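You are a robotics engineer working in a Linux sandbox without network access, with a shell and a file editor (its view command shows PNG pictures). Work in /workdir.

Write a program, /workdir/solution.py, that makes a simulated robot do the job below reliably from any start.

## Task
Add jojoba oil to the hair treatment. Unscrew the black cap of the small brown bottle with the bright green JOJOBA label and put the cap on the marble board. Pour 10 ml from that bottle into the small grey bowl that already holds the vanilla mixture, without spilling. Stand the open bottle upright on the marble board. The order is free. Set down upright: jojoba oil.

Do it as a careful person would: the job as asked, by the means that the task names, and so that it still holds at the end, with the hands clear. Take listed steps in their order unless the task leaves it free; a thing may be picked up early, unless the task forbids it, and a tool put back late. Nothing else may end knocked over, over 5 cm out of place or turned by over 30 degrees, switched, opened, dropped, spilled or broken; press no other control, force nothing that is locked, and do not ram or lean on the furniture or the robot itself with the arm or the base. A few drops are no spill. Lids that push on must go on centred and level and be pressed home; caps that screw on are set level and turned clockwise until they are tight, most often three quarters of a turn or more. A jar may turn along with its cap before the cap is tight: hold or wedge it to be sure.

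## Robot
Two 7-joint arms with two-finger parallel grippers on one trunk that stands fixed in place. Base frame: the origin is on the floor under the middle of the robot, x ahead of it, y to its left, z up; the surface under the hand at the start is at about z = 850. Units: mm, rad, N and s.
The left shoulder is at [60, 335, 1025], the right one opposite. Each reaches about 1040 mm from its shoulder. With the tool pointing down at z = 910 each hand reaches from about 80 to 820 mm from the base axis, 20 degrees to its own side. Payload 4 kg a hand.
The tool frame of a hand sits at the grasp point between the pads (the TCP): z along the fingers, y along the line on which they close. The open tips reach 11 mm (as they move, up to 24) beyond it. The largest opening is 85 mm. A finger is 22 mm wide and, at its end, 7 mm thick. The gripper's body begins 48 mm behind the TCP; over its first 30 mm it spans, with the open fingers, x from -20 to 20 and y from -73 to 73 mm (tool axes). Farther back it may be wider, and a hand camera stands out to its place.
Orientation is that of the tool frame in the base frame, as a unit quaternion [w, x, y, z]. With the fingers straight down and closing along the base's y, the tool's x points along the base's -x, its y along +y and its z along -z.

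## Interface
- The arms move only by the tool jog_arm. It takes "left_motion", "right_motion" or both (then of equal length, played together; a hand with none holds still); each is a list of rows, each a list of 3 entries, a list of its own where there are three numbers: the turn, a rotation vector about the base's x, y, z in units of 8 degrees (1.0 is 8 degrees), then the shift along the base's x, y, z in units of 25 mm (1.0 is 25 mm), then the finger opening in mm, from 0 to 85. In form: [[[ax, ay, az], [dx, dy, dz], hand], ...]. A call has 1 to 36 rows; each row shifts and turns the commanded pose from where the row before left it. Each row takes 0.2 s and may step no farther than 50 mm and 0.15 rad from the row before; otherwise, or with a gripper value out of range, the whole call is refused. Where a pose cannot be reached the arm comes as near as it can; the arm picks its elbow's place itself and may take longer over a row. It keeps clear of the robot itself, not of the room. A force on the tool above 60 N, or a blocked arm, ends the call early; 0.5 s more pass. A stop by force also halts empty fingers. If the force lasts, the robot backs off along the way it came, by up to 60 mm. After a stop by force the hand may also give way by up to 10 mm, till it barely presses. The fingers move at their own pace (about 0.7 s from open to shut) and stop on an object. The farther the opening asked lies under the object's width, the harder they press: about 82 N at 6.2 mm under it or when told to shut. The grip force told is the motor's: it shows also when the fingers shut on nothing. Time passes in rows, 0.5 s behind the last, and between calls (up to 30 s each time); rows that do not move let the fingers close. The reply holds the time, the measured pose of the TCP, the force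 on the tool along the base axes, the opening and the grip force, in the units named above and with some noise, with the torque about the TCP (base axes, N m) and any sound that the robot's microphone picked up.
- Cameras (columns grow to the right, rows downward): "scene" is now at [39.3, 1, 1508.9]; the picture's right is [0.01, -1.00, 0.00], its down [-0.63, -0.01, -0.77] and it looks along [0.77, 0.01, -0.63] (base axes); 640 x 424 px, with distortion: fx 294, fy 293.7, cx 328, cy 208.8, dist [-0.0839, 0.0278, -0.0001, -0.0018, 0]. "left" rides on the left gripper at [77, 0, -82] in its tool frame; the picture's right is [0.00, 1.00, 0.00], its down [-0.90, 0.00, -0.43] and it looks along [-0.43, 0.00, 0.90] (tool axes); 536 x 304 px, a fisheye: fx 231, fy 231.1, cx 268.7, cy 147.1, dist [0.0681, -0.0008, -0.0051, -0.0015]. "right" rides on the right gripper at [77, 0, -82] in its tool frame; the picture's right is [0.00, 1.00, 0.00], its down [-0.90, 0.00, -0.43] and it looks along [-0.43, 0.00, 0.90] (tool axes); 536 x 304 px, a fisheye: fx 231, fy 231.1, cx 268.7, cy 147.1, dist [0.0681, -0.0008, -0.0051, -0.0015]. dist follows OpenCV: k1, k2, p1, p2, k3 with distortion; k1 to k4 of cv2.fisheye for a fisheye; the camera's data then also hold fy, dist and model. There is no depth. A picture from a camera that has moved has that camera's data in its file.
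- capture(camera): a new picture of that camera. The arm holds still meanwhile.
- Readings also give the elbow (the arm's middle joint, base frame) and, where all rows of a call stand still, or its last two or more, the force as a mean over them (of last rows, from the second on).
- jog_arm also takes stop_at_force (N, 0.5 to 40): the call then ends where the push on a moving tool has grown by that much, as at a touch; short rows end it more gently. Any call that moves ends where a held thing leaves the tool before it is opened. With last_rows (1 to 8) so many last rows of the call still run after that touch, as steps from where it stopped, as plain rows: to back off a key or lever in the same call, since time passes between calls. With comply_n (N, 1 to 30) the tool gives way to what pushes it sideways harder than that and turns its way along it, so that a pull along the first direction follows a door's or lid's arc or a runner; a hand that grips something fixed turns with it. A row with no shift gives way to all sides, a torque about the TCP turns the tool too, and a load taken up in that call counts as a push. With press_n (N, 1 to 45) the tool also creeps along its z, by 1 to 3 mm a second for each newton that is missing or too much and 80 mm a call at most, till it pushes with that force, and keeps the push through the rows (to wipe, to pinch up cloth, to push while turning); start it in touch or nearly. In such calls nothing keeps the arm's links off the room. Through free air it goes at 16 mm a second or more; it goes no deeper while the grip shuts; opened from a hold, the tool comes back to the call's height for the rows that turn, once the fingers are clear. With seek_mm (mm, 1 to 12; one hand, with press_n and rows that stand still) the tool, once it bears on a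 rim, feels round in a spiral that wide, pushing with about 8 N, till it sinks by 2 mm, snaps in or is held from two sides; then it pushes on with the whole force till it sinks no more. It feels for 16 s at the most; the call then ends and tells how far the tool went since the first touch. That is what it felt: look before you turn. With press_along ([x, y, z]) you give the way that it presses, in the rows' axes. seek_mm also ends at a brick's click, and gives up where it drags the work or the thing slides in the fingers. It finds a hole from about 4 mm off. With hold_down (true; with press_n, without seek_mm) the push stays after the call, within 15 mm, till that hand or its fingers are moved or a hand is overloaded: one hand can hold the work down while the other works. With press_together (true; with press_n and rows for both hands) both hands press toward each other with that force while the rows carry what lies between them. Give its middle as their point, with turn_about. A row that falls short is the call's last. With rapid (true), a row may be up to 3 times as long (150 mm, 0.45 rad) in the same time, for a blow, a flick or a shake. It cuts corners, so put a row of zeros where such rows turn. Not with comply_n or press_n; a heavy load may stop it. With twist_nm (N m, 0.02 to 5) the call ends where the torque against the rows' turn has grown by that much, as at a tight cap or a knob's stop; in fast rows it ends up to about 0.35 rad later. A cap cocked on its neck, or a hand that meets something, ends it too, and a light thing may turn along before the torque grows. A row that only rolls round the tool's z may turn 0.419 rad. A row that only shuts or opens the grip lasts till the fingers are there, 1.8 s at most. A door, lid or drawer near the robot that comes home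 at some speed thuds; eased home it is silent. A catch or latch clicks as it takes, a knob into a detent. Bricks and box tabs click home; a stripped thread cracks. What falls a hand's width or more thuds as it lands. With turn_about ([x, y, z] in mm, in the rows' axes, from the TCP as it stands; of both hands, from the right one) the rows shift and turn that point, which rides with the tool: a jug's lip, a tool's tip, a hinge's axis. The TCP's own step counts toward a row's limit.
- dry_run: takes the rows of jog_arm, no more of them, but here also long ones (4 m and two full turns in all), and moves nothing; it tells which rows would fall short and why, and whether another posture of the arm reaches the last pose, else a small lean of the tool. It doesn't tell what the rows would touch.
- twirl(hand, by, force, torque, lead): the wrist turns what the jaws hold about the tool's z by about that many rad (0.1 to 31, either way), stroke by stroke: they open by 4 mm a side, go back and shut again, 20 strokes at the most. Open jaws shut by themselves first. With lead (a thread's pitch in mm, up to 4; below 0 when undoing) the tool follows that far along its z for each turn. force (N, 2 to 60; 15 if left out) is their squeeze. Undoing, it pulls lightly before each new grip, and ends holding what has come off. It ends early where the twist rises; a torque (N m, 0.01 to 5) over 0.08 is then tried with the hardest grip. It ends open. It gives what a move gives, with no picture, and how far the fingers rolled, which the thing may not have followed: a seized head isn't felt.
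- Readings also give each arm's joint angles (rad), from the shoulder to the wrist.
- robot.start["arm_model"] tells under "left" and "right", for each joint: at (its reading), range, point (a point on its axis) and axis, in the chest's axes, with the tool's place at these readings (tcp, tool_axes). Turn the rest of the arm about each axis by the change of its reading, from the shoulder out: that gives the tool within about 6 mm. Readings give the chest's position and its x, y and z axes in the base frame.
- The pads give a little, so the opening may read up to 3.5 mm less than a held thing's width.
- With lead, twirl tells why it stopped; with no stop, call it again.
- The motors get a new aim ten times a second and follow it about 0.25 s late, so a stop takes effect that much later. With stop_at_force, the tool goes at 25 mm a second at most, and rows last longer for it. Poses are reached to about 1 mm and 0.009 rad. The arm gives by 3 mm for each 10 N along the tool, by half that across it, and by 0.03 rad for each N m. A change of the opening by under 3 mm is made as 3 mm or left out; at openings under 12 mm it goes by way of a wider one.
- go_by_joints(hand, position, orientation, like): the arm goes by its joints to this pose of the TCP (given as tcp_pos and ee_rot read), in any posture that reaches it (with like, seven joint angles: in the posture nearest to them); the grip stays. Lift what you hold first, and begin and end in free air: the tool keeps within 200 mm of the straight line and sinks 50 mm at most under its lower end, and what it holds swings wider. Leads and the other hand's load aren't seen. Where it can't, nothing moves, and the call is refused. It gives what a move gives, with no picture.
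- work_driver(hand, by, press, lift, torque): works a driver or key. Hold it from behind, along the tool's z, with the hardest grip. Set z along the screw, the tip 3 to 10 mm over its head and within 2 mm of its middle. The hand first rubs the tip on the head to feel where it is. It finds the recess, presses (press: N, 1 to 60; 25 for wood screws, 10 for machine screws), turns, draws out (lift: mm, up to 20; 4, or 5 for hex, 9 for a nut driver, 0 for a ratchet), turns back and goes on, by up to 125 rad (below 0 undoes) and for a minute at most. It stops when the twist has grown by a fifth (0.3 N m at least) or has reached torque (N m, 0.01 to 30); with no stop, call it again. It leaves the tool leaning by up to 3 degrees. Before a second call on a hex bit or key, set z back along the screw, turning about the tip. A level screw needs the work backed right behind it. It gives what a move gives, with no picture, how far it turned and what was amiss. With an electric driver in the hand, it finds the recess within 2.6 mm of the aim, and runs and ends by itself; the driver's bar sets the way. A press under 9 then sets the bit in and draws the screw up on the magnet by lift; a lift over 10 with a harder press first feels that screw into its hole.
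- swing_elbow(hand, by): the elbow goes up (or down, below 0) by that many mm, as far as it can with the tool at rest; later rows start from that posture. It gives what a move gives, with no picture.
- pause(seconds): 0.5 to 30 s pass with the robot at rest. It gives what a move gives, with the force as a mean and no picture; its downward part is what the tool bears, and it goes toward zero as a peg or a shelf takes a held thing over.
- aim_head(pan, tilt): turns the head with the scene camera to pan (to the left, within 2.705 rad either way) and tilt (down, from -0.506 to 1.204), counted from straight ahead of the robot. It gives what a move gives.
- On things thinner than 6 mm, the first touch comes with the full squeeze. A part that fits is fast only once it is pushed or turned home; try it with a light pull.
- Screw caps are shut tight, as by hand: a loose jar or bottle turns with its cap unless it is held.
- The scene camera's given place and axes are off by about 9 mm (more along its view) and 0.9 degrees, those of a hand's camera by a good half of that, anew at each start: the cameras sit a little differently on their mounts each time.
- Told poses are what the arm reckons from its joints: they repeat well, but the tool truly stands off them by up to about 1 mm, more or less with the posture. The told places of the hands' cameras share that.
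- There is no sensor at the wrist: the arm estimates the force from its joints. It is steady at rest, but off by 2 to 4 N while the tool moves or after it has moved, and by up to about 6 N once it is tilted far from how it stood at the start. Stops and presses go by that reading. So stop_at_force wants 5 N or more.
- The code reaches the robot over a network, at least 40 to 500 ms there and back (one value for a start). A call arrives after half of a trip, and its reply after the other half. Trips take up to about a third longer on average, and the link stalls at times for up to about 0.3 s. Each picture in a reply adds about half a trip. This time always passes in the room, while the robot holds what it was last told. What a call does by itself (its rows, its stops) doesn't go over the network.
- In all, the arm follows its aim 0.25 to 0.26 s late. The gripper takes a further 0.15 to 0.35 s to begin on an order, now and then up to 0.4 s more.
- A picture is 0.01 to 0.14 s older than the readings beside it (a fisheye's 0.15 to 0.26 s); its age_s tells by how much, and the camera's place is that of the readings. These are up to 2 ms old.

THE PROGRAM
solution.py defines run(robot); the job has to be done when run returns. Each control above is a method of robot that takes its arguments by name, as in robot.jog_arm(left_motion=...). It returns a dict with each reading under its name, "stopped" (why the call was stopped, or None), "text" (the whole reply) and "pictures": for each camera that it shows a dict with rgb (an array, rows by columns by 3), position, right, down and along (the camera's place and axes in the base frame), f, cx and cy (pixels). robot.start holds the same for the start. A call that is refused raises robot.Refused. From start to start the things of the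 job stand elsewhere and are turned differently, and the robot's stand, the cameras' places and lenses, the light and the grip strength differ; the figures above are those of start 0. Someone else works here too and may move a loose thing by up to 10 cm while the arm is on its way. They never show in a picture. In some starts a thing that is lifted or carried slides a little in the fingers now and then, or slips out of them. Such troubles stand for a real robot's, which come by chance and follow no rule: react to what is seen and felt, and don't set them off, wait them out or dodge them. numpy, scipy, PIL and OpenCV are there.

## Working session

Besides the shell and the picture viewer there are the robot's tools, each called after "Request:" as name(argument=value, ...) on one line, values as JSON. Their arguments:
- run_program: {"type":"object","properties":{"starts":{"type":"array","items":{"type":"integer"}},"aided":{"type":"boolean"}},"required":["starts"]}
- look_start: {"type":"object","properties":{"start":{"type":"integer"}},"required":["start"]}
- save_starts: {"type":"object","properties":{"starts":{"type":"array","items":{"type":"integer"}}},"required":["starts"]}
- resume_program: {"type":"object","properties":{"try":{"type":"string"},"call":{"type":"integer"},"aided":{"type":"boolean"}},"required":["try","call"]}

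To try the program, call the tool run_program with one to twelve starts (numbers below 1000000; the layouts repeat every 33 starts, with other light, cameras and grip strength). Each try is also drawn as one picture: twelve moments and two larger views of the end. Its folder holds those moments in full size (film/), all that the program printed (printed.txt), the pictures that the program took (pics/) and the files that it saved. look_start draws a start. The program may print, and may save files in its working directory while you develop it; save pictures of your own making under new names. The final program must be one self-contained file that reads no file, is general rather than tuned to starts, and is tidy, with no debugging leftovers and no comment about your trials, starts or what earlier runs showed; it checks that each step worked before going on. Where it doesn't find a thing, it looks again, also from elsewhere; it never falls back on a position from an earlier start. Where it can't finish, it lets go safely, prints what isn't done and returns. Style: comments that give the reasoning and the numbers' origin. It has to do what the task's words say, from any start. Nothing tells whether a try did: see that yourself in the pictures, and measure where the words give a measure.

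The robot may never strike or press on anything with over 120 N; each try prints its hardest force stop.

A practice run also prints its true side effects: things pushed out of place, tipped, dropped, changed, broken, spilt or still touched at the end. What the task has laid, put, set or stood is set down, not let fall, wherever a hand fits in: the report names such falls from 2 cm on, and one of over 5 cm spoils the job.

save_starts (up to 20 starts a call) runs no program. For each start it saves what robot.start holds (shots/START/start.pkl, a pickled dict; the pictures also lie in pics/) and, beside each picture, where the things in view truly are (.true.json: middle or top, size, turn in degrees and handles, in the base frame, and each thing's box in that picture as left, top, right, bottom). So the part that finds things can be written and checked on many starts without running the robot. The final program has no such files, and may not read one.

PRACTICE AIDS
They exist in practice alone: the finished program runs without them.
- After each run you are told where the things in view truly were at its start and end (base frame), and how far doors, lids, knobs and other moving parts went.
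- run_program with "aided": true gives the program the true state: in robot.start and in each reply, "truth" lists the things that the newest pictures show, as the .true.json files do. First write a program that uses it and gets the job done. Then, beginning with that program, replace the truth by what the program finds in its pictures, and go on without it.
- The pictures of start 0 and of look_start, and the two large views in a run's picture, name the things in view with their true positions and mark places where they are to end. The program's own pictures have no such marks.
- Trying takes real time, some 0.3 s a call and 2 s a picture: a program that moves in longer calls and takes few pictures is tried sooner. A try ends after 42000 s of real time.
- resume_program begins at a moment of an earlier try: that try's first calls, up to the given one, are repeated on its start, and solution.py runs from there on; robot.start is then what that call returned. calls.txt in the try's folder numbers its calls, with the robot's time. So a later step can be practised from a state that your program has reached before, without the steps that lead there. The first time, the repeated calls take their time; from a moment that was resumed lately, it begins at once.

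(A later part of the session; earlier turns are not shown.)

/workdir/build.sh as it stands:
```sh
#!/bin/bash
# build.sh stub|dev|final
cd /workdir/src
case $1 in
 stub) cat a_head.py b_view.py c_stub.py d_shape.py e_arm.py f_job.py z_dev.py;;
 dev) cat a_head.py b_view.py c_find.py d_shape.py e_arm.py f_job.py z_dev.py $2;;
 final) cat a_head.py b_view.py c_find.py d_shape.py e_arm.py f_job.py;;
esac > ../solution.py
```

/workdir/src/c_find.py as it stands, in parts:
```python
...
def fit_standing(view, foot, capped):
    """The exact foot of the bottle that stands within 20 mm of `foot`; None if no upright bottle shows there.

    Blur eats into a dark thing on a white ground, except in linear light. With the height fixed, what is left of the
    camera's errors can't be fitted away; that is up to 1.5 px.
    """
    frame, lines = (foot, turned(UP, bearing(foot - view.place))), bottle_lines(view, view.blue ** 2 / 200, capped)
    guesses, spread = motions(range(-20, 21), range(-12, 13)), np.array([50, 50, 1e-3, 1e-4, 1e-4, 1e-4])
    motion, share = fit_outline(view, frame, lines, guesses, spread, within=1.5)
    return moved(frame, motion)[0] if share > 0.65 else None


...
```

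```bash
cd /workdir && cat src/d_shape.py src/e_arm.py
```

```text
# ------------------------------------------------------------------------------------------------------ keeping clear

def block(xs, ys, zs, step=12):
    sides = [np.linspace(a, b, int(np.ceil(abs(b - a) / step)) + 1) for a, b in (xs, ys, zs)]
    return np.stack(np.meshgrid(*sides), -1).reshape(-1, 3)


def tube(radius, low, high, step):
    heights = np.linspace(low, high, int(np.ceil((high - low) / step)) + 1)
    return np.vstack([circle(radius, height, max(8, int(2 * np.pi * radius / step))) for height in heights])


def hand_points(opening):
    """Points on the fingers, their links, the palm, the wrist and the camera, in the tool frame."""
    tip, pad = np.interp(opening, [0, 33, 60, 85], [24, 23, 19, 11]), opening / 2
    link = np.linspace((0, pad + 30, tip - 45), (0, 67, np.interp(opening, [33, 85], [-75, -92])), 6)
    finger = np.vstack([block((-11, 11), (pad, pad + 8), (tip - 38, tip), 8),
                        block((-11, 11), (pad + 13, pad + 13), (tip - 38, tip - 6), 8),
                        link, link + (15, 0, 0), link - (15, 0, 0)])
    return np.vstack([finger, finger * (1, -1, 1), block((-20, 20), (-42, 42), (-100, -48), 20),
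                      tube(37, -255, -103, 18), tube(50, -350, -270, 25), block((-55, -55), (-16, 16), (-119, -83)),
                      block((62, 96), (-15, 15), (-116, -85), 17), block((50, 79), (-46, 46), (-165, -143), 23)])


BOTTLE_POINTS = np.vstack([tube(17, 0, 58, 8), tube(10, 68, MOUTH, 8)])
# The cap sits at the very fingertips, its open side 25 mm beyond the tool's point.
CAP_REACH = 25
CAP_POINTS = tube(CAP_RADIUS, CAP_REACH - CAP_HEIGHT, CAP_REACH, 7)


def placed(poses, points):
    return np.vstack([place + points @ axes.T for place, axes in poses])


def gap(aside, above):
    """The least distance to a standing thing, of points that lie so far beside it and so far above its top."""
    return np.where((aside > 0) & (above > 0), np.hypot(aside, above), np.maximum(aside, above)).min()


def clearance(poses, points, obstacles):
    cloud = placed(poses, points)
    return min(obstacle.gap(cloud) for obstacle in obstacles)


class Round:
    """A round thing, by its radius at some heights."""

    def __init__(self, centre, heights, radii):
        self.centre, self.heights, self.radii = centre, heights, radii

    def aside(self, points):
        return apart(points, self.centre) - np.interp(points[..., 2], self.heights, self.radii)

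    def gap(self, points):
        return gap(self.aside(points), points[:, 2] - self.heights[-1])

    def hides(self, eye, points):
        """Which of the points lie at or behind the thing as seen from `eye`."""
        rays, heights = eye - points, np.linspace(points[..., 2].min(), self.heights[-1], 12)
        return np.any([self.aside(points + rays * (z - points[..., 2:]) / rays[..., 2:]) < 5 for z in heights], 0)


class Cloud:
    """A thing given by points on its surface, which may come 8 mm nearer between them."""

    def __init__(self, points):
        self.tree = KDTree(points)

    def gap(self, points):
        return self.tree.query(points, distance_upper_bound=50)[0].min() - 8


def bowl_at(centre):
    return Round(centre, (BOARD, RIM), (30, 38))


def funnel_at(centre):
    return Round(centre, (950, FUNNEL_TOP - 6, FUNNEL_TOP), (17, 36, 47))  # The rim has a tab on one side.


def bottle_at(foot):
    return Round(foot, foot[2] + np.array([56, 68, CAP_TOP]), (17, 12, 12))


class Board:
    """The marble board, with maps of how far each point is from its edge and from the low things on it."""
    CELL, HALF = 2, 320

    def __init__(self, centre, yaw, views):
        self.put(centre, yaw)
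        outline, dark = (filled(polygon, len(self.cells), self.CELL) for polygon in (BOARD_OUTLINE, DARK_HALF))
        hole = apart(self.cells, centre + self.axes @ at_height(BOARD_HOLE, 0)) < BOARD_HOLE[2]
        self.from_edge = self.distance_to(~outline | hole) - self.distance_to(outline)
        # Bright steel can vanish against the white marble from one side, so either view counts. The thresholds lie
        # just over the grain of each half.
        narrow = np.max([self.narrow_features(view) for view in views], 0)
        clutter = (narrow > np.where(self.distance_to(dark) < 10, 0.32, 0.125)) & (self.from_edge > 12)
        self.from_clutter = self.distance_to(clutter | hole)

    def narrow_features(self, view):
        """A spoon or a dropper is narrower than 22 mm, which the marble's broad shades and shadows are not."""
        pixels = view.project(self.cells)
        plan = ndimage.gaussian_filter(sample(view.light, pixels), 1)
        contrast = ndimage.grey_closing(plan, 11) - ndimage.grey_opening(plan, 11)
        return ndimage.gaussian_filter(contrast, 1) * view.shows_past_fingers(pixels)

    def put(self, centre, yaw):
        self.centre, self.axes = centre, turned(UP, yaw)
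        self.cells = centre + grid((0, 0, 0), self.HALF, self.CELL) @ self.axes.T

    def distance_to(self, region):
        return ndimage.distance_transform_edt(~region) * self.CELL

    def read(self, layer, points):
        pixels = (((points - self.centre) @ self.axes)[..., :2] + self.HALF) / self.CELL
        return sample(layer, pixels[None])[0]

    def margin(self, points):
        """How far inside the edge the points lie; below 0 off the board."""
        return self.read(self.from_edge, points)

    def gap(self, points):
        from_side = np.min(-self.margin(points), where=points[:, 2] < BOARD - 5, initial=np.inf)
        from_things = gap(self.read(self.from_clutter, points), points[:, 2] - (BOARD + 26))  # The spoon is 21 mm high.
        return min(from_side, from_things)

    def spots(self):
        """Places 12 mm apart on the board's body with room for the bottle, and how safe each is.

        The end of a handle may still have been missed, so distance from clutter counts up to 70 mm.
        """
        cells, edge, clutter = (layer[::6, ::6] for layer in (self.cells, self.from_edge, self.from_clutter))
        outward = apart(cells, self.centre + self.axes @ BOARD_MIDDLE)
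        free = (np.minimum(edge, clutter) >= 25) & (outward < 140)
        return zip(cells[free], (np.minimum(edge, 45) + np.minimum(clutter, 70) - outward / 5)[free])


# ------------------------------------------------------------------------------------------------------------ an arm

# Postures with the elbow high and the wrist far from its stops while the hand's camera is on top.
POSTURE = {"left": [0.0, 0.1, 0.0, 1.4, 0.0, 1.4, 0.95], "right": [1.1, 0.4, -0.1, 1.8, -1.3, -0.9, 0.8]}
# The wrist joint lies 310 mm behind the tool's point and can be 250 to 725 mm from the shoulder (arm model).
WRIST_BEHIND, WRIST_NEAREST, WRIST_FARTHEST = 310, 250, 725


class Arm:
    def __init__(self, robot, side, readings):
        """`readings` is shared by both arms, since a move of one can shift the other a little."""
        self.robot, self.side, self.readings = robot, side, readings
        self.opening = 85.0  # As last commanded.
        self.load = None  # The width of what the fingers hold.
        self.clue = None  # Where the thing that this hand deals with was last seen or held.
        self.mount, self.mount_share = fit_mount(View(robot.start["pictures"][side]))

    @property
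    def holds(self):
        return self.load is not None

    @property
    def width(self):
        return self.readings[self.side + "_gripper_width"]

    @property
    def place(self):
        return np.array(self.readings[self.side + "_tcp_pos"], float)

    @property
    def pose(self):
        w, x, y, z = self.readings[self.side + "_ee_rot"]
        return self.place, Rotation.from_quat([x, y, z, w]).as_matrix()

    def look(self):
        view = View(self.robot.capture(camera=self.side)["pictures"][self.side])
        if self.width > 84 and self.mount_share < 0.85:  # The fingers had a dark ground so far.
            self.mount, self.mount_share = max(fit_mount(view), (self.mount, self.mount_share), key=lambda fit: fit[1])
        return view.remount(self.mount)

    def wrist(self, pose):
        return pose[0] - WRIST_BEHIND * pose[1][:, 2] - SHOULDER[self.side]

    def reaches(self, poses):
        """A quick estimate for planning; can_follow asks the robot."""
        return all(WRIST_NEAREST < np.linalg.norm(self.wrist(pose)) < WRIST_FARTHEST for pose in poses)

    def drawn_in(self, pose):
        """The pose, moved level toward the shoulder as far as it takes to reach it."""
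        wrist = self.wrist(pose)
        room = np.sqrt(max((WRIST_FARTHEST - 1) ** 2 - wrist[2] ** 2, 0))
        return shifted(pose, min(room - apart(wrist, 0), 0) * level(bearing(wrist)))

    def rows(self, poses, step, turn):
        stations = [self.pose, *along(self.pose, poses, step, turn)]
        return [[(Rotation.from_matrix(b[1] @ a[1].T).as_rotvec(degrees=True) / 8).tolist(),
                 ((b[0] - a[0]) / 25).tolist(), float(self.opening)] for a, b in zip(stations, stations[1:])]

    def can_follow(self, poses):
        try:
            return "fall short" not in self.robot.dry_run(**{self.side + "_motion": self.rows(poses, 1000, 60)})["text"]
        except self.robot.Refused:
            return False

    def call(self, control, **arguments):
        """Give the robot an order that moves this arm; return why it stopped early, or an empty text."""
        try:
            reply = getattr(self.robot, control)(**arguments)
        except self.robot.Refused as refusal:
            raise Trouble(f"the {self.side} arm refused a move: {refusal}") from refusal
        self.readings.update(reply)
        stopped = reply["stopped"] or ("out of reach" if "out of reach" in reply["text"] else "")
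        if self.holds:
            self.clue = self.place
            # The fingers are told to go at least 5 mm under their load's width, so they close in when it is gone.
            if "left the tool" in stopped or self.width < self.load - 3.5:
                self.load = None
                raise Trouble(f"what the {self.side} hand held has slipped out")
        return stopped

    def go(self, *poses, step=25, turn=6, **options):
        """Move through `poses` in rows of 0.2 s and at most `step` mm and `turn` degrees."""
        rows = self.rows(poses, step, turn)
        for first in range(0, len(rows), 36):
            stopped = self.call("jog_arm", **{self.side + "_motion": rows[first:first + 36]}, **options)
            if "as much as was asked" in stopped:
                return
            if stopped:
                raise Trouble(f"the {self.side} arm {stopped}")

    def grip(self, opening):
        self.load, self.opening = None, opening
        self.go(self.pose)

    def swing_to(self, pose):
        """Go by the joints from one high pose to another, which also renews the arm's posture."""
        place, axes = self.drawn_in(pose)
        x, y, z, w = Rotation.from_matrix(axes).as_quat().tolist()
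        stopped = self.call("go_by_joints", hand=self.side, position=place.tolist(), orientation=[w, x, y, z],
                            like=POSTURE[self.side])
        if stopped:
            raise Trouble(f"the {self.side} arm {stopped}")

    def touch_down(self, pose, slack):
        """Lower the load until it rests, which has to be within `slack` mm of the height of `pose`."""
        self.go(shifted(pose, (slack + 4) * UP), step=10)
        for highest in (slack / 2, slack):  # The estimated force can jump, so an early stop is tried again.
            self.go(shifted(pose, -(slack + 6) * UP), step=1, stop_at_force=6)
            height = self.place[2] - pose[0][2]
            if -slack <= height <= highest:
                return
        raise Trouble(f"the {self.side} hand's load came to rest {height:.0f} mm off the surface")
```

```bash
cd /workdir && sed -n 1,270p src/f_job.py
```

```text
# ------------------------------------------------------------------------------------------------------------ the job

# The right hand in the frame of the bottle's foot (x is the hand's heading). The pads take the straight part of the
# glass; pointing 20 degrees down keeps the wrist above the things on the board.
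SIDE_GRIP = 34 * UP - 8 * facing(0, 20)[:, 2], facing(0, 20)
# Each hand waits on its own side, out of the other's way. From OVERVIEW the right one sees all the table in reach.
REST = {"left": (np.array([430.0, 360, 1150]), facing(-50, 90)), "right": (np.array([430.0, -400, 1150]), facing(0, 45))}
OVERVIEW = np.array([500.0, -170, 1200]), facing(0, 45)
HIGH = FUNNEL_TOP + 110  # A swing by the joints may sink by 50 mm, and the fingers reach 24 mm farther down.
ASIDES = (-30, 10, -60, 40)  # The sides to look from, counted from the line of the shoulder to the thing.
# The left hand's pitches at the cap. The flatter it is, the farther it reaches; at FLAT its body just clears the table.
FLAT = 35
PITCHES = (FLAT, 46, 50, 56, 62, 70, 80, 90, 105, 115, 123)
TILTS = np.array([0, 15, 30, 45, 55, 65, 75, 85, 95, 105.0])


class Pour:
    """A way to pour: the bottle leans to one `side` of the hand's heading and turns about its lip, over the bowl."""

    def __init__(self, job, heading, side, heights):
        self.job, self.bowl, self.heading, self.side, self.heights = job, job.bowl, heading, side, heights
        # With the bottle upright the wrist bends by 55 degrees at most; the rest of the heading comes with the tilt.
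        straight = bearing(self.bowl - SHOULDER["right"])
        self.first_heading = np.clip(heading, straight - 55, straight + 55)

    def pose(self, tilt, height=None):
        """The hand's pose with the lip at `height` over the rim, 8 mm short of the middle as the stream curves."""
        height = np.interp(tilt, TILTS, self.heights) if height is None else height
        heading = np.interp(tilt, (0, 55), (self.first_heading, self.heading))
        toward = level(heading + self.side)
        tilted = turned(np.cross(UP, toward), tilt)
        lip = at_height(self.bowl, RIM + height) - 8 * toward
        return self.job.holding(lip - tilted @ (MOUTH * UP + LIP_RADIUS * toward), heading, tilted)

    def raise_over(self, obstacles, points, room, below_tilt, step):
        """Raise the lip until hand and bottle keep `room` mm from the obstacles; it never climbs as the tilt grows."""
        for index in np.flatnonzero(TILTS < below_tilt):
            for self.heights[index] in self.heights[index] + np.arange(0, 160, step):
                if clearance([self.pose(TILTS[index])], points, obstacles) >= room:
                    break
        self.heights = np.maximum.accumulate(self.heights[::-1])[::-1]


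class Job:
    def __init__(self, robot):
        readings = dict(robot.start)
        self.left, self.right = Arm(robot, "left", readings), Arm(robot, "right", readings)
        self.board = self.bowl = self.funnel = None
        self.bottle = self.cap = None  # Where each was seen to stand; None while it is held or has to be looked for.
        self.home = None  # The bottle's foot and the hand's heading when it was first taken.
        self.grip = SIDE_GRIP
        self.tried = []  # Spots of the board where something has been lowered.
        self.cap_pitch = self.cap_upright = None  # The hand's pitch for letting go of it, and how it was when taken.
        self.cap_laid = self.cap_checked = False
        self.opened, self.poured = False, None
        self.tilt, self.end_tilt = 55.0, None  # The steepest tilt so far, and the one that gives the dose.
        labels = (spot_label(View(picture), TABLE) for picture in robot.start["pictures"].values())
        self.right.clue = next((foot for foot in labels if foot is not None), at_height(OVERVIEW[0], TABLE))

    # Planning

    def holding(self, foot, heading, tilted=np.eye(3)):
        axes = tilted @ turned(UP, heading)
        return foot + axes @ self.grip[0], axes @ self.grip[1]

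    def held_bottle(self):
        place, axes = self.right.pose
        return place - axes @ self.grip[1].T @ self.grip[0], axes @ self.grip[1].T

    def note_grip(self, foot, axes):
        self.grip = (self.right.place - foot) @ axes, axes.T @ self.right.pose[1]

    def points(self, arm):
        if not arm.holds:
            return hand_points(arm.opening)
        load = CAP_POINTS if arm is self.left else (BOTTLE_POINTS - self.grip[0]) @ self.grip[1]
        return np.vstack([hand_points(arm.load), load])

    def tall_things(self):
        return [bowl_at(self.bowl), funnel_at(self.funnel)] + ([] if self.bottle is None else [bottle_at(self.bottle)])

    def obstacles(self, arm):
        other = self.right if arm is self.left else self.left
        return [self.board, Cloud(placed([other.pose], self.points(other))), *self.tall_things()]

    def on_board(self, foot):
        return foot is not None and self.board.margin(foot) > 10

    def free_spots(self):
        taken = self.tried + ([] if self.cap is None else [self.cap])
        return [spot for spot in self.board.spots() if all(apart(spot[0], other) > 50 for other in taken)]

    def route(self, arm, end):
        """Up, across and down to `end`: the lowest such way with 15 mm to spare, since a load may slip; or None."""
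        points, things, rises = self.points(arm), self.obstacles(arm), range(0, 221, 20)
        at_ends = clearance([arm.pose, end], points, things)
        for first, last in sorted(itertools.product(rises, rises), key=sum):
            way = [arm.drawn_in(shifted(arm.pose, first * UP)), arm.drawn_in(shifted(end, last * UP)), end]
            if placed(way[:2], points)[:, 2].min() < BOARD + 38:  # Above anything that lies about, seen or not.
                continue
            across, steep = along(way[0], way[1:2], 15, 4), along(arm.pose, way[:1], 15, 4) + along(way[1], [end], 15, 4)
            if (arm.reaches(across) and clearance([way[0], *across], points, things) >= 15
                    and clearance(steep, points, things) >= min(at_ends - 2, 10)):
                return way
        return None

    def choose(self, arm, *choices):
        """The best feasible plan (merit, poses, label) of the first choice with one: its label and the way there."""
        for plans in choices:
            plans = sorted(plans, key=lambda plan: -plan[0])
            for _, poses, label in plans[:6] + plans[6::max(len(plans) // 12, 1)]:  # Neighbours tend to fail alike.
                way = self.route(arm, poses[0])
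                if way and arm.can_follow(way + poses[1:]):
                    return label, way
        raise Trouble(f"there is no clear way for the {arm.side} hand")

    def cap_plans(self, spots, asides, best, within, rise):
        """Poses of the left hand with the cap at one of `spots`, and its pitch `within` so much of `best`."""
        points, things = hand_points(44), self.obstacles(self.left)
        for (spot, merit), pitch, aside in itertools.product(spots, PITCHES, asides):
            # A flat hand comes only from the robot's side, where nothing stands under the wrist.
            if abs(pitch - best) > within or pitch < 50 and abs(aside) > 45:
                continue
            heading = bearing(spot - SHOULDER["left"]) + aside
            axes, cos, sin = facing(heading, pitch), np.cos(np.radians(pitch)), np.sin(np.radians(pitch))
            # A leaning hand is raised by its fingers' half width, and goes on to cover the cap's middle again.
            pose = spot - CAP_REACH * axes[:, 2] + 11 * abs(cos) * UP + 10 * sin * cos * level(heading), axes
            if self.left.reaches([pose, shifted(pose, 40 * UP)]) and (room := clearance([pose], points, things)) > 3:
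                above, awkward = self.left.drawn_in(shifted(pose, rise * UP)), 6 * abs(pitch - best) + abs(aside)
                yield merit + min(room, 25) - 0.05 * awkward, [above, pose], (spot, pitch, pose)

    def bottle_plans(self):
        points, opened, things = self.points(self.right), hand_points(60), self.obstacles(self.right)
        for (spot, safety), aside in itertools.product(self.free_spots(), range(-75, 76, 15)):
            heading = bearing(spot - SHOULDER["right"]) + aside
            pose = self.holding(spot, heading)
            if self.right.reaches([pose, shifted(pose, 100 * UP)]):
                room = min(clearance([pose], points, things), clearance([pose], opened, things))
                if room > 3:
                    merit = min(room, 22) + 0.3 * safety - 0.05 * abs(aside)
                    if not self.on_board(self.cap):  # Leave it the spots that the left hand can reach.
                        merit += 0.05 * apart(spot, SHOULDER["left"])
                    yield merit, [shifted(pose, 40 * UP), pose], (spot, heading)

    def pour_plans(self):
        """Leaning 65 degrees off the heading is mostly a roll of the wrist and keeps the bowl in the camera's view.

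        Leaning farther aside gets round the funnel better, but the lip has to stay higher.
        """
        points, funnel = self.points(self.right), [funnel_at(self.funnel)]
        low_things = Round(self.bowl, (BOARD, BOARD + 29), (1000, 1000))
        for side in (65, -65, 74, -74, 83, -83):
            lowest = Pour(self, 0, side, np.full(len(TILTS), 20.0))
            lowest.raise_over([bowl_at(self.bowl), low_things], points, 7, below_tilt=180, step=2)
            straight = bearing(self.bowl - SHOULDER["right"]) - bearing(lowest.pose(88)[1][:, 2])
            for aside in range(-80, 81, 5):
                pour = Pour(self, straight + aside, side, lowest.heights.copy())
                if not self.right.reaches([pour.pose(88)]):
                    continue
                pour.raise_over(funnel, points, 20, below_tilt=55, step=10)
                poses = [pour.pose(tilt) for tilt in range(0, 106, 5)]
                if self.right.reaches(poses) and (room := clearance(poses, points, funnel)) >= 8:
                    merit = min(room, 35) - 1.3 * abs(side) - 0.15 * abs(aside) - 0.05 * pour.heights[0]
                    yield merit, [pour.pose(tilt) for tilt in TILTS], pour

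    # Looking

    def view_of(self, target, aside):
        """A picture from 430 mm off and 55 degrees up, with `target` above the middle, clear of the fingers."""
        heading = bearing(target - SHOULDER["right"]) + aside
        camera = at_height(target, BOARD) - 430 * facing(heading, 55)[:, 2]
        with contextlib.suppress(Trouble):  # If the arm can't get there, the next side may do.
            self.right.swing_to((camera - facing(heading, 44) @ CAMERA_AT, facing(heading, 44)))
        return self.right.look()

    def see_bottle(self, view):
        """The upright bottle: where its green shows, or, as the label's sides are white, where it was last."""
        label = spot_label(view, BOARD)
        label = label if self.on_board(label) else spot_label(view, TABLE)
        last = at_height(self.right.clue, BOARD if self.on_board(self.right.clue) else TABLE)
        self.right.clue = last if label is None else label
        return fit_standing(view, self.right.clue, not self.opened)

    def see_cap(self, views, near, reach):
        return find_cap(views, near, reach, self.board, self.tall_things())

    def look_down_on_cap(self):
        """With the fingers 48 degrees down, the camera is straight over the tool's point and sees what is under it."""
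        left = self.left
        left.swing_to((at_height(left.clue, HIGH), facing(bearing(left.clue - SHOULDER["left"]), 48)))
        view = left.look()
        self.follow_things(view)
        self.cap = self.see_cap([view], left.clue, reach=50)
        return view

    def follow_things(self, view):
        """Keep up with a bowl or funnel that someone has moved; return whether the bowl shows."""
        bowl, funnel = follow(find_bowl, view, self.bowl), follow(find_funnel, view, self.funnel)
        if bowl is not None and apart(bowl, self.bowl) > 15:
            score, centre, yaw = find_board([view])
            if score > BOARD_SHOWS and apart(centre, self.board.centre) < 130:
                self.board.put(centre, yaw)
        self.bowl = self.bowl if bowl is None else bowl
        self.funnel = self.funnel if funnel is None or apart(funnel, self.funnel) < 15 else funnel
        return bowl is not None

    def watch_bottle(self):
        """A picture of the held bottle. The fit strays by up to 3 mm at the ends, so from 4 mm on it has slid."""
        view, frame, ends = self.right.look(), self.held_bottle(), np.outer((0, MOUTH), UP)
        seen = fit_held(view, frame)
        if seen is not None and np.linalg.norm(placed([seen], ends) - placed([frame], ends), axis=1).max() > 4:
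            self.note_grip(*seen)
        return view

    # Steps

    def survey(self):
        """Find the board and what stands on it, in two views at a time."""
        self.left.swing_to(REST["left"])
        self.right.swing_to(OVERVIEW)
        views = [self.right.look()]
        centre, funnel = find_board(views)[1], (0, None)
        for aside in ASIDES:
            target, views = centre, [views[-1], self.view_of(centre, aside)]
            board_score, centre, yaw = find_board(views)
            bowl_score, bowl = find_bowl(views, centre, 220)
            funnel = max(find_funnel(views, centre, 220), funnel, key=lambda fit: fit[0])
            found = board_score > BOARD_SHOWS and apart(centre, target) < 100 and bowl_score > RING_SHOWS
            if found and (funnel[0] > RING_SHOWS or aside == ASIDES[-1]):
                self.board, self.bowl, self.funnel = Board(centre, yaw, views), bowl, funnel[1]
                return
        raise Trouble("the marble board with the bowl does not show")

    def locate_bottle(self):
        for aside in ASIDES:
            self.bottle = self.see_bottle(self.view_of(self.right.clue, aside))
            if self.bottle is not None:
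                return
        raise Trouble("no upright jojoba bottle shows")

    def locate_cap(self):
        """It can roll half a metre. Only what lies on the surface shows at one place from two sides."""
        for shift in ((0, 0, 0), (-80, 330, 0), (-80, -330, 0)):
            near = self.left.clue + shift
            for views in itertools.pairwise(self.view_of(near, aside) for aside in ASIDES):
                self.cap = self.see_cap(views, near, reach=300)
                if self.cap is not None:
                    return
        raise Trouble("the cap does not show")

    def take_bottle(self):
        """Close in from behind, looking on the way. The first stop is above a bottle that was moved meanwhile."""
        def approach():
            grasp, stops = self.holding(foot, heading), ((200, 90), (90, 70), (20, 70), (0, 0))
            return [shifted(grasp, rise * UP - back * level(heading)) for rise, back in stops]

        right, foot, self.bottle, self.grip = self.right, self.bottle, None, SIDE_GRIP
        for aside in (-30, -15, -40, 0, -55, 15, 30, 45):
            heading = bearing(foot - SHOULDER["right"]) + aside
            far, *way = approach()
            if right.reaches(way) and clearance(along(far, way, 20, 5), hand_points(85), self.obstacles(right)) >= 15:
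                right.swing_to(far)
                if right.can_follow(way):
                    break
        else:
            raise Trouble("there is no clear way to the bottle")
        for stop in (1, 2):
            right.go(approach()[stop])
```

```bash
cd /workdir && sed -n 271,520p src/f_job.py; cat src/z_dev.py src/x_drop.py src/x_weigh.py
```

```text
            was, foot = foot, self.see_bottle(right.look())
            if foot is None or apart(foot, was) > 20:
                raise Trouble("the bottle is no longer at its place")
        right.go(approach()[3], step=12)
        right.grip(0)
        if not 29 < right.width < 37:  # The glass is 33 mm across, and the pads give.
            raise Trouble("the bottle is not in the fingers")
        right.load, self.home = right.width, self.home or (foot, heading)
        foot = fit_standing(right.look(), foot, not self.opened)
        if foot is not None:
            self.note_grip(foot, turned(UP, heading))

    def unscrew(self):
        """The right hand holds the bottle still on the table. The left one, turned away from it, works the cap."""
        left, (foot, frame) = self.left, self.held_bottle()
        axes = facing(bearing(frame[:, 0]) - 50, 90)
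        left.opening = 40
        left.go((foot + 200 * UP, axes), step=40)
        left.go((foot + (CAP_TOP + 10) * UP, axes), step=15)
        for _ in range(12):
            # One twirl is kept to 100 degrees, or the left camera would swing round into the right hand.
            if "come off" in left.call("twirl", hand="left", by=-1.75, lead=-3, force=30, torque=1.5):
                break
            left.grip(34)
            left.go((left.place, axes), turn=22)
        else:
            raise Trouble("the cap does not come off")
        left.load, left.opening, self.opened = 2 * CAP_RADIUS, 2 * CAP_RADIUS - 5, True
        self.cap_pitch, self.cap_upright = 90, True
        left.go(shifted(left.pose, 35 * UP), step=8)
        left.go((left.place, axes), turn=10)

    def put_cap(self):
        """On the board if the cap is upright and the arm reaches there; else on the table, to take it anew."""
        left = self.left
        board = [(spot, 0.3 * safety - 0.03 * apart(spot, left.place)) for spot, safety in self.free_spots()]
        table = [(self.home[0] + away * level(90), -0.03 * away) for away in (0, 40, 80, 120)]
        table = [(spot, merit) for spot, merit in table if self.board.margin(spot) < -45]
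        # Let go on its edge, it falls back from 28 degrees with a wide margin; from 44 it can tip over.
        plans = (self.cap_plans(spots, (0, -30, 30), self.cap_pitch, within=28, rise=40)
                 for spots in ([board, table] if self.cap_upright else [table]))
        (spot, _, pose), way = self.choose(left, *plans)
        left.go(*way)
        self.tried.append(spot)
        left.touch_down(pose, slack=18)  # It may have slid to the very tips.
        left.grip(44)
        left.clue, self.cap_laid = spot, True
        self.withdraw(left)

    def check_cap(self):
        """The cap has to be upright on the board, and set down there rather than fallen. Else it is taken up again."""
        self.right.swing_to(REST["right"])
        self.left.clue = self.cap
        view = self.look_down_on_cap()
        if self.cap is None or apart(self.cap, self.left.clue) > 20:
            raise Trouble("the cap is no longer at its place")
        cap = fit_cap(view, self.cap)
        self.cap_checked = cap.upright and self.cap_laid and self.on_board(cap.foot)
        if self.cap_checked:
            self.left.swing_to(REST["left"])
        else:
            self.take_cap(cap)

    def take_cap(self, cap):
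        """An upright cap is taken at a lean, from which it can be set down near or far.

        A tipped one is taken with the hand flat and let go with the fingers pointing down and back, which rolls it by
        a quarter turn; three of these right it at the worst. That is done where the bottle stood, as there is room.
        Elsewhere the cap is taken from above.
        """
        left = self.left
        best = 90 if apart(cap.foot, self.home[0]) > 170 else 56 if cap.upright else FLAT
        asides = range(-90, 91, 15)
        if cap.axis is not None:  # The fingers close across its round.
            asides = [(cap.axis - bearing(cap.foot - SHOULDER["left"]) + 90) % 180 - 90]
        (_, pitch, pose), way = self.choose(left, self.cap_plans([(cap.foot, 0)], asides, best, within=55, rise=100))
        left.go(*way)
        view = left.look()
        foot, self.cap, self.cap_laid = self.see_cap([view], cap.foot, reach=30), None, False
        if foot is None or apart(foot, cap.foot) > 10:
            raise Trouble("the cap is no longer at its place")
        pose = shifted(pose, fit_cap(view, foot).foot - cap.foot + UP)  # The tips stay 2 mm off the surface.
        left.opening = 44
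        left.go(shifted(pose, 35 * UP))
        left.go(pose, step=6)
        left.grip(0)
        if not 11 < left.width < 28:  # It may also be held by its ends.
            raise Trouble("the cap is not in the fingers")
        left.load, self.cap_upright = left.width, cap.upright
        self.cap_pitch = pitch + 90 * (pitch == FLAT and not cap.upright)
        self.tried = [spot for spot in self.tried if apart(spot, foot) > 50]
        left.go(shifted(pose, 40 * UP), step=8)

    def pour(self):
        right, view = self.right, self.watch_bottle()
        if self.cap is None and is_capped(view, self.held_bottle()[0]):
            self.opened = False
            raise Trouble("the cap has dropped back on the bottle")
        pour, way = self.choose(right, self.pour_plans())
        right.go(way[0], step=10)
        right.go(*way[1:], step=20, turn=4)
        self.watch_bottle()
        try:
            self.sight_bowl(pour)
            self.dose(pour)
        finally:
            if right.holds:
                self.tilt_to(pour, 0, turn=4)

    def tilt_to(self, pour, tilt, turn, wait=0):
        """Tilt at `turn` degrees a row, stand still for `wait` rows, and look."""
        now = np.degrees(np.arccos(min(self.held_bottle()[1][2, 2], 1)))
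        tilts = [*np.linspace(now, tilt, int(abs(tilt - now) // 8) + 2)[1:], *[tilt] * wait]
        self.right.go(*map(pour.pose, tilts), step=15, turn=turn)
        return self.watch_bottle()

    def sight_bowl(self, pour):
        """At 45 degrees the oil is still in the bottle, and the camera looks past the neck into the bowl."""
        view, farther = self.tilt_to(pour, 45, turn=4), [100 * UP, 100 * UP - 100 * level(pour.heading)]
        while not self.follow_things(view):
            if not farther:
                raise Trouble("the bowl does not show")
            self.right.go(self.right.drawn_in(shifted(pour.pose(45), farther.pop(0))), step=15)
            view = self.right.look()
        if apart(self.bowl, pour.bowl) > 15:
            raise Trouble("the bowl has been moved")
        pour.bowl = self.bowl

    def dose(self, pour):
        """Feel for the tilt at which the oil starts to run, which depends on the filling, and go on from there."""
        while self.end_tilt is None:
            # The bottle's shoulder holds the oil back until near level, so that is where the steps are finest.
            self.tilt += 5 if self.tilt < 70 else 2.5 if self.tilt < 77 else 1
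            if self.tilt > TILTS[-1]:
                raise Trouble("no oil runs out")
            view = self.tilt_to(pour, self.tilt, turn=2, wait=4)
            if is_wet(view, self.bowl):
                self.end_tilt = self.tilt + (DOSE - measure_oil(view, self.bowl)) / ML_PER_DEGREE
        for _ in range(3):
            self.tilt_to(pour, self.tilt, turn=2)
            while self.tilt < min(self.end_tilt, TILTS[-1]):
                # Half a degree a second keeps the stream thin; it takes 3 s to die away.
                self.tilt = min(self.tilt + 3, self.end_tilt)
                self.tilt_to(pour, self.tilt, turn=0.1, wait=15 * (self.tilt == self.end_tilt))
            amount = measure_oil(self.tilt_to(pour, 55, turn=3, wait=10), self.bowl)
            if amount > DOSE - 1.5:  # The puddle tells the amount to about 1 ml.
                break
            self.end_tilt += (DOSE - amount) / ML_PER_DEGREE
        self.poured = amount

    def put_bottle(self):
        right = self.right
        (spot, heading), way = self.choose(right, self.bottle_plans())
        right.go(*way, step=20, turn=4)
        self.watch_bottle()
        self.tried.append(spot)
        right.touch_down(self.holding(spot, heading), slack=6)
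        right.grip(60)
        self.rise(right)

    def set_aside(self, arm):
        """The last resort: the bottle goes back to where it stood, the cap on the table beside that."""
        foot, heading = self.home
        beside = foot + 90 * level(90) + CAP_REACH * UP, REST["left"][1]
        way = self.route(arm, shifted(beside if arm is self.left else self.holding(foot, heading), 30 * UP))
        if way:
            arm.go(*way, step=20, turn=4)

    def rise(self, arm):
        """Take an opened hand up out of the things, straight or first back, whichever has more room."""
        def crowding(way):
            return sum(max(15 - clearance([pose], points, things), 0) ** 2 for pose in along(arm.pose, way, 10, 5))

        points, things, axes = self.points(arm), self.obstacles(arm), arm.pose[1]
        heading = bearing(axes[:, 0] + axes[:, 2])
        if arm is self.left and axes[2, 0] < 0:  # Rising with the fingers pointing back, the wrist would meet its stop.
            axes = facing(heading, 90)
        firsts = [arm.place + up * UP - back * level(heading) for up, back in ((60, 0), (30, 50), (50, 100))]
        first, top = min(([arm.drawn_in((place, axes)), arm.drawn_in((at_height(place, max(place[2], HIGH)), axes))]
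                          for place in firsts), key=crowding)
        arm.go(first, step=10)
        arm.go(top)
        arm.grip(85)

    def withdraw(self, arm):
        """Let go safely and return to rest. What is still between the fingers is first lowered until it bears."""
        if arm.width > arm.opening + 3:
            arm.load = None
            for _ in range(2):
                arm.go((at_height(arm.place, TABLE + 20), arm.pose[1]), step=2, stop_at_force=6)
        if arm.opening < 50:
            arm.grip(np.clip(arm.width + 28, 50, 85))
        if arm.place[2] < HIGH - 10 or arm.opening < 85:
            self.rise(arm)
            if arm is self.left and self.opened:
                self.look_down_on_cap()
        arm.swing_to(REST[arm.side])

    def next_step(self):
        if self.board is None:
            return self.survey
        if self.left.holds:
            return self.put_cap
        if self.right.holds:
            return self.unscrew if not self.opened else self.pour if self.poured is None else self.put_bottle
        if self.bottle is None:
            return self.locate_bottle
        if self.poured is None or not self.on_board(self.bottle):
            return self.take_bottle
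        if self.cap is None:
            return self.locate_cap
        return None if self.cap_checked else self.check_cap

    def undone(self):
        parts = {"unscrew the cap": self.opened, "set the cap upright on the board": self.cap_checked,
                 f"pour {DOSE:.0f} ml": self.poured is not None and abs(self.poured - DOSE) < 2.5,
                 "stand the bottle on the board": self.on_board(self.bottle)}
        return [part for part, done in parts.items() if not done]


def attempt(step, *arguments):
    try:
        step(*arguments)
    except Trouble as trouble:
        print(f"{step.__name__}: {trouble}")
        return False
    return True


def run(robot):
    job, failures = Job(robot), collections.Counter()
    arms = job.left, job.right
    for _ in range(40):  # Nine steps do the job if nothing goes wrong.
        step = job.next_step()
        if step is None or failures[step] == 5:
            break
        if not attempt(step):
            failures[step] += 1
            for arm in arms:
                if not arm.holds and not attempt(job.withdraw, arm):
                    attempt(job.withdraw, arm)
    for arm in arms:
        if arm.holds:
            attempt(job.set_aside, arm)
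            attempt(job.withdraw, arm)
    if job.poured is not None:
        print(f"The puddle shows {job.poured:.1f} ml of oil.")
    print("Not done, or not seen to be: " + ", ".join(job.undone()) + "." if job.undone() else "All is done.")


import pickle as _pickle, traceback as _tb, sys as _sys
_NOTES = []
class _Logged:
    def __init__(s, robot):
        s._r = robot; s.start = robot.start; s.Refused = robot.Refused; s.log = [("start", "", {}, robot.start)]
    def __getattr__(s, name):
        def call(**k):
            f = _sys._getframe(1); names = []
            while f:
                if f.f_code.co_name not in ("go", "grip", "look", "call", "attempt", "wrapped", "can_follow", "swing_to", "run", "<module>", "<genexpr>", "<listcomp>", "<lambda>") and f.f_code.co_filename == _sys._getframe(0).f_code.co_filename: names.append(f.f_code.co_name)
                f = f.f_back
            tag = ">".join(names[::-1])
            try: r = getattr(s._r, name)(**k)
            except s.Refused as e:
                _NOTES.append((len(s.log), "refused", tag, str(e))); raise
            s.log.append((name, tag, k, r))
            if name == "dry_run" and "short" in r["text"]: _NOTES.append((len(s.log), "dry", tag, r["text"][:300]))
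            return r
        return call
def _spy(owner, name):
    f = getattr(owner, name) if owner else globals()[name]
    def wrapped(*a, **k):
        r = f(*a, **k); _NOTES.append((len(_R.log), name, tuple(r) if name == "fit_cap" else r if name not in ("note_grip", "choose") else (a[0].grip if name == "note_grip" else (r[1], r[0] if not isinstance(r[0], Pour) else (r[0].heading, r[0].side, r[0].heights))))); return r
    wrapped.__name__ = name
    setattr(owner, name, wrapped) if owner else globals().__setitem__(name, wrapped)
for _n in "find_board find_bowl find_funnel spot_label fit_standing fit_held is_capped find_cap fit_cap is_wet measure_oil".split(): _spy(None, _n)
for _n in "note_grip choose".split(): _spy(Job, _n)
_run = run
_JOBS = []
_init = Job.__init__
def _keep(s, robot): _JOBS.append(s); _init(s, robot)
Job.__init__ = _keep
def epilogue(robot, job): pass
def run(robot):
    global _R
    _R = r = _Logged(robot)
    try:
        _run(r)
        j = _JOBS[0]
        print("oil", [round(float(n[2]), 1) for n in _NOTES if n[1] == "measure_oil"], "end", j.end_tilt and round(j.end_tilt, 1), "regrips", sum(n[1] == "note_grip" for n in _NOTES) - 1,
              "dry", sum(n[1] == "dry" for n in _NOTES), "refused", sum(n[1] == "refused" for n in _NOTES),
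              "pitches", [n[2][1][1] for n in _NOTES if n[1] == "choose" and len(n[2][1]) == 3 and np.ndim(n[2][1][2][0]) == 1])
        epilogue(r, j)
    except Exception: print(_tb.format_exc()[-900:])
    finally:
        _pickle.dump(r.log, open("log.pkl", "wb")); _pickle.dump(_NOTES, open("notes.pkl", "wb"))

SEED, DROPS, HOME, CAP0, BOT0 = 1, 7, (550., 80), (623., -143), (683., -159)
def resumed(robot):
    global _R
    _R = r = _Logged(robot)
    r.start = dict(robot.start); r.start["pictures"] = {h: robot.capture(camera=h)["pictures"][h] for h in ("left", "right")}
    r.log[0] = ("start", "", {}, r.start)
    return r, Job(r)
def true_cap(r):
    for n, t, k, rep in r.log[::-1]:
        c = [x for x in rep.get("truth") or [] if x["name"] == "bottle cap" and x["centre"][2] < 900]
        if c: return f"{c[0]['centre'][0]:.0f},{c[0]['centre'][1]:.0f} t{c[0]['tilt']}"
def run(robot):
    r, j = resumed(robot); rng = np.random.default_rng(SEED); left = j.left
    try:
        c = np.array([*CAP0, BOARD]); home = np.array([*HOME, TABLE])
        ax = facing(-40, 70); left.opening = 44
        left.go(left.drawn_in((c + 150 * UP, ax)), step=40); left.go((c + 4 * UP - 25 * ax[:, 2], ax), step=10); left.grip(0); left.go(left.drawn_in((c + 150 * UP, ax)))
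        with contextlib.suppress(Trouble): left.go((home + 150 * UP, ax), step=40); left.go((home + 5 * UP - 25 * ax[:, 2], ax), step=10)
        left.clue = left.place; left.grip(85); left.go((home + 260 * UP, ax))
        j.survey(); j.home = home, 0; j.opened, j.poured, j.bottle = True, 10, np.array([*BOT0, BOARD])
        for k in range(DROPS):
            out = f"{k}"; j.cap_checked = j.cap_laid = False
            if k:
                part = rng.uniform(0, 1); goal = home + part * (c - home); ax = facing(-40, rng.uniform(62, 90))
                a = at_height(goal, rng.uniform(930, 990)); d = level(bearing(c - home))
                with contextlib.suppress(Trouble):
                    j.check_cap()
                    left.go(left.drawn_in((at_height(left.place, 1000), left.pose[1]))); left.go(left.drawn_in((at_height(a - 60 * d, 1000), ax))); left.go(left.drawn_in((a - 60 * d, ax)))
                    left.load = None; left.opening = 40; left.go(left.drawn_in((a, ax)), step=20); left.clue = left.place; left.grip(0)
                out += f" drop {left.place.astype(int)}:"; j.withdraw(left)
            failures = collections.Counter(); t0 = left.readings["clock"]
            for _ in range(24):
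                step = j.next_step()
                if step is None or failures[step] == 5: break
                n0 = len(_NOTES); ok = attempt(step); out += " " + step.__name__[:3]
                fits = [n[2] for n in _NOTES[n0:] if n[1] == "fit_cap"]
                if step == j.check_cap and fits: out += f"({'U' if fits[0][1] else 'D' if fits[0][2] is None else 'S'} {true_cap(r)}>{j.cap_pitch})"
                if step == j.put_cap: out += str([n[2][1][1] for n in _NOTES[n0:] if n[1] == "choose"])
                if not ok:
                    failures[step] += 1
                    for arm in (j.left, j.right):
                        if not arm.holds and not attempt(j.withdraw, arm): attempt(j.withdraw, arm)
            print(out, "DONE" if j.cap_checked else "FAILED", round(left.readings["clock"] - t0))
            if not j.cap_checked: break
    except Exception: print(_tb.format_exc()[-600:])
    finally: _pickle.dump(r.log, open("log.pkl", "wb")); _pickle.dump(_NOTES, open("notes.pkl", "wb"))

def epilogue(robot, job):
    right = job.right; W = at_height(job.bowl, RIM); S = at_height(job.home[0] + (185, -815, 0), RIM)
    things = [job.board, funnel_at(job.funnel), bottle_at(job.bottle)]; plans = []
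    for pitch in (90, 80, 70, 60, 50, 42):
        put = S, facing(bearing(S - SHOULDER["right"]), pitch)
        if not right.reaches([put, shifted(put, 60 * UP)]): continue
        for aside in range(-90, 91, 10):
            pose = W, facing(bearing(W - SHOULDER["right"]) + aside, pitch); way = [right.drawn_in(shifted(pose, 150 * UP)), shifted(pose, 50 * UP), pose]
            if right.reaches(way[1:]):
                room = clearance(along(way[0], way[1:], 15, 5), hand_points(85), things[1:])
                plans.append((min(room, 15) - 0.05 * abs(aside) + 0.05 * pitch, way, put))
    for _, way, put in sorted(plans, key=lambda p: -p[0])[:8]:
        right.swing_to((at_height(way[0][0], HIGH), way[0][1]))
        if right.can_follow(way): break
    right.go(*way, step=15); right.grip(69); right.go(way[1], way[0], step=8)
    right.go(right.drawn_in(shifted(put, 150 * UP)), shifted(put, 50 * UP), step=12, turn=3); right.go(shifted(put, -4 * UP), step=2, stop_at_force=6); right.grip(85)
    right.go(shifted(put, 50 * UP)); robot.pause(seconds=2)
    right.go(right.drawn_in((S + (-120, 20, 130), facing(-15, 45)))); right.look()
```

```bash
cd /workdir && cat ed.py | head -30; sed -i 's/if share > 0.65 else None/if share > 0.72 else None/' src/c_find.py && ./build.sh dev && awk 'length > 120 {print FILENAME": "FNR": "length}' src/[a-f]_*.py && python -c "import solution" && ls runs | tail -3
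```

```text
def sub(f,a,b,n=1):
    f='/workdir/src/'+f; s=open(f).read(); assert s.count(a)==n or (n==0 and s.count(a)),(f,a,s.count(a)); open(f,'w').write(s.replace(a,b))
def between(f,a,b,new):
    f='/workdir/src/'+f; s=open(f).read(); i=s.index(a); j=s.index(b,i) if b else len(s); open(f,'w').write(s[:i]+new+s[j:])
src/c_find.py: 142: 121
src/c_find.py: 152: 121
src/c_find.py: 180: 122
src/f_job.py: 9: 121
src/f_job.py: 103: 121
023_start75
023_start76
023_start77
```

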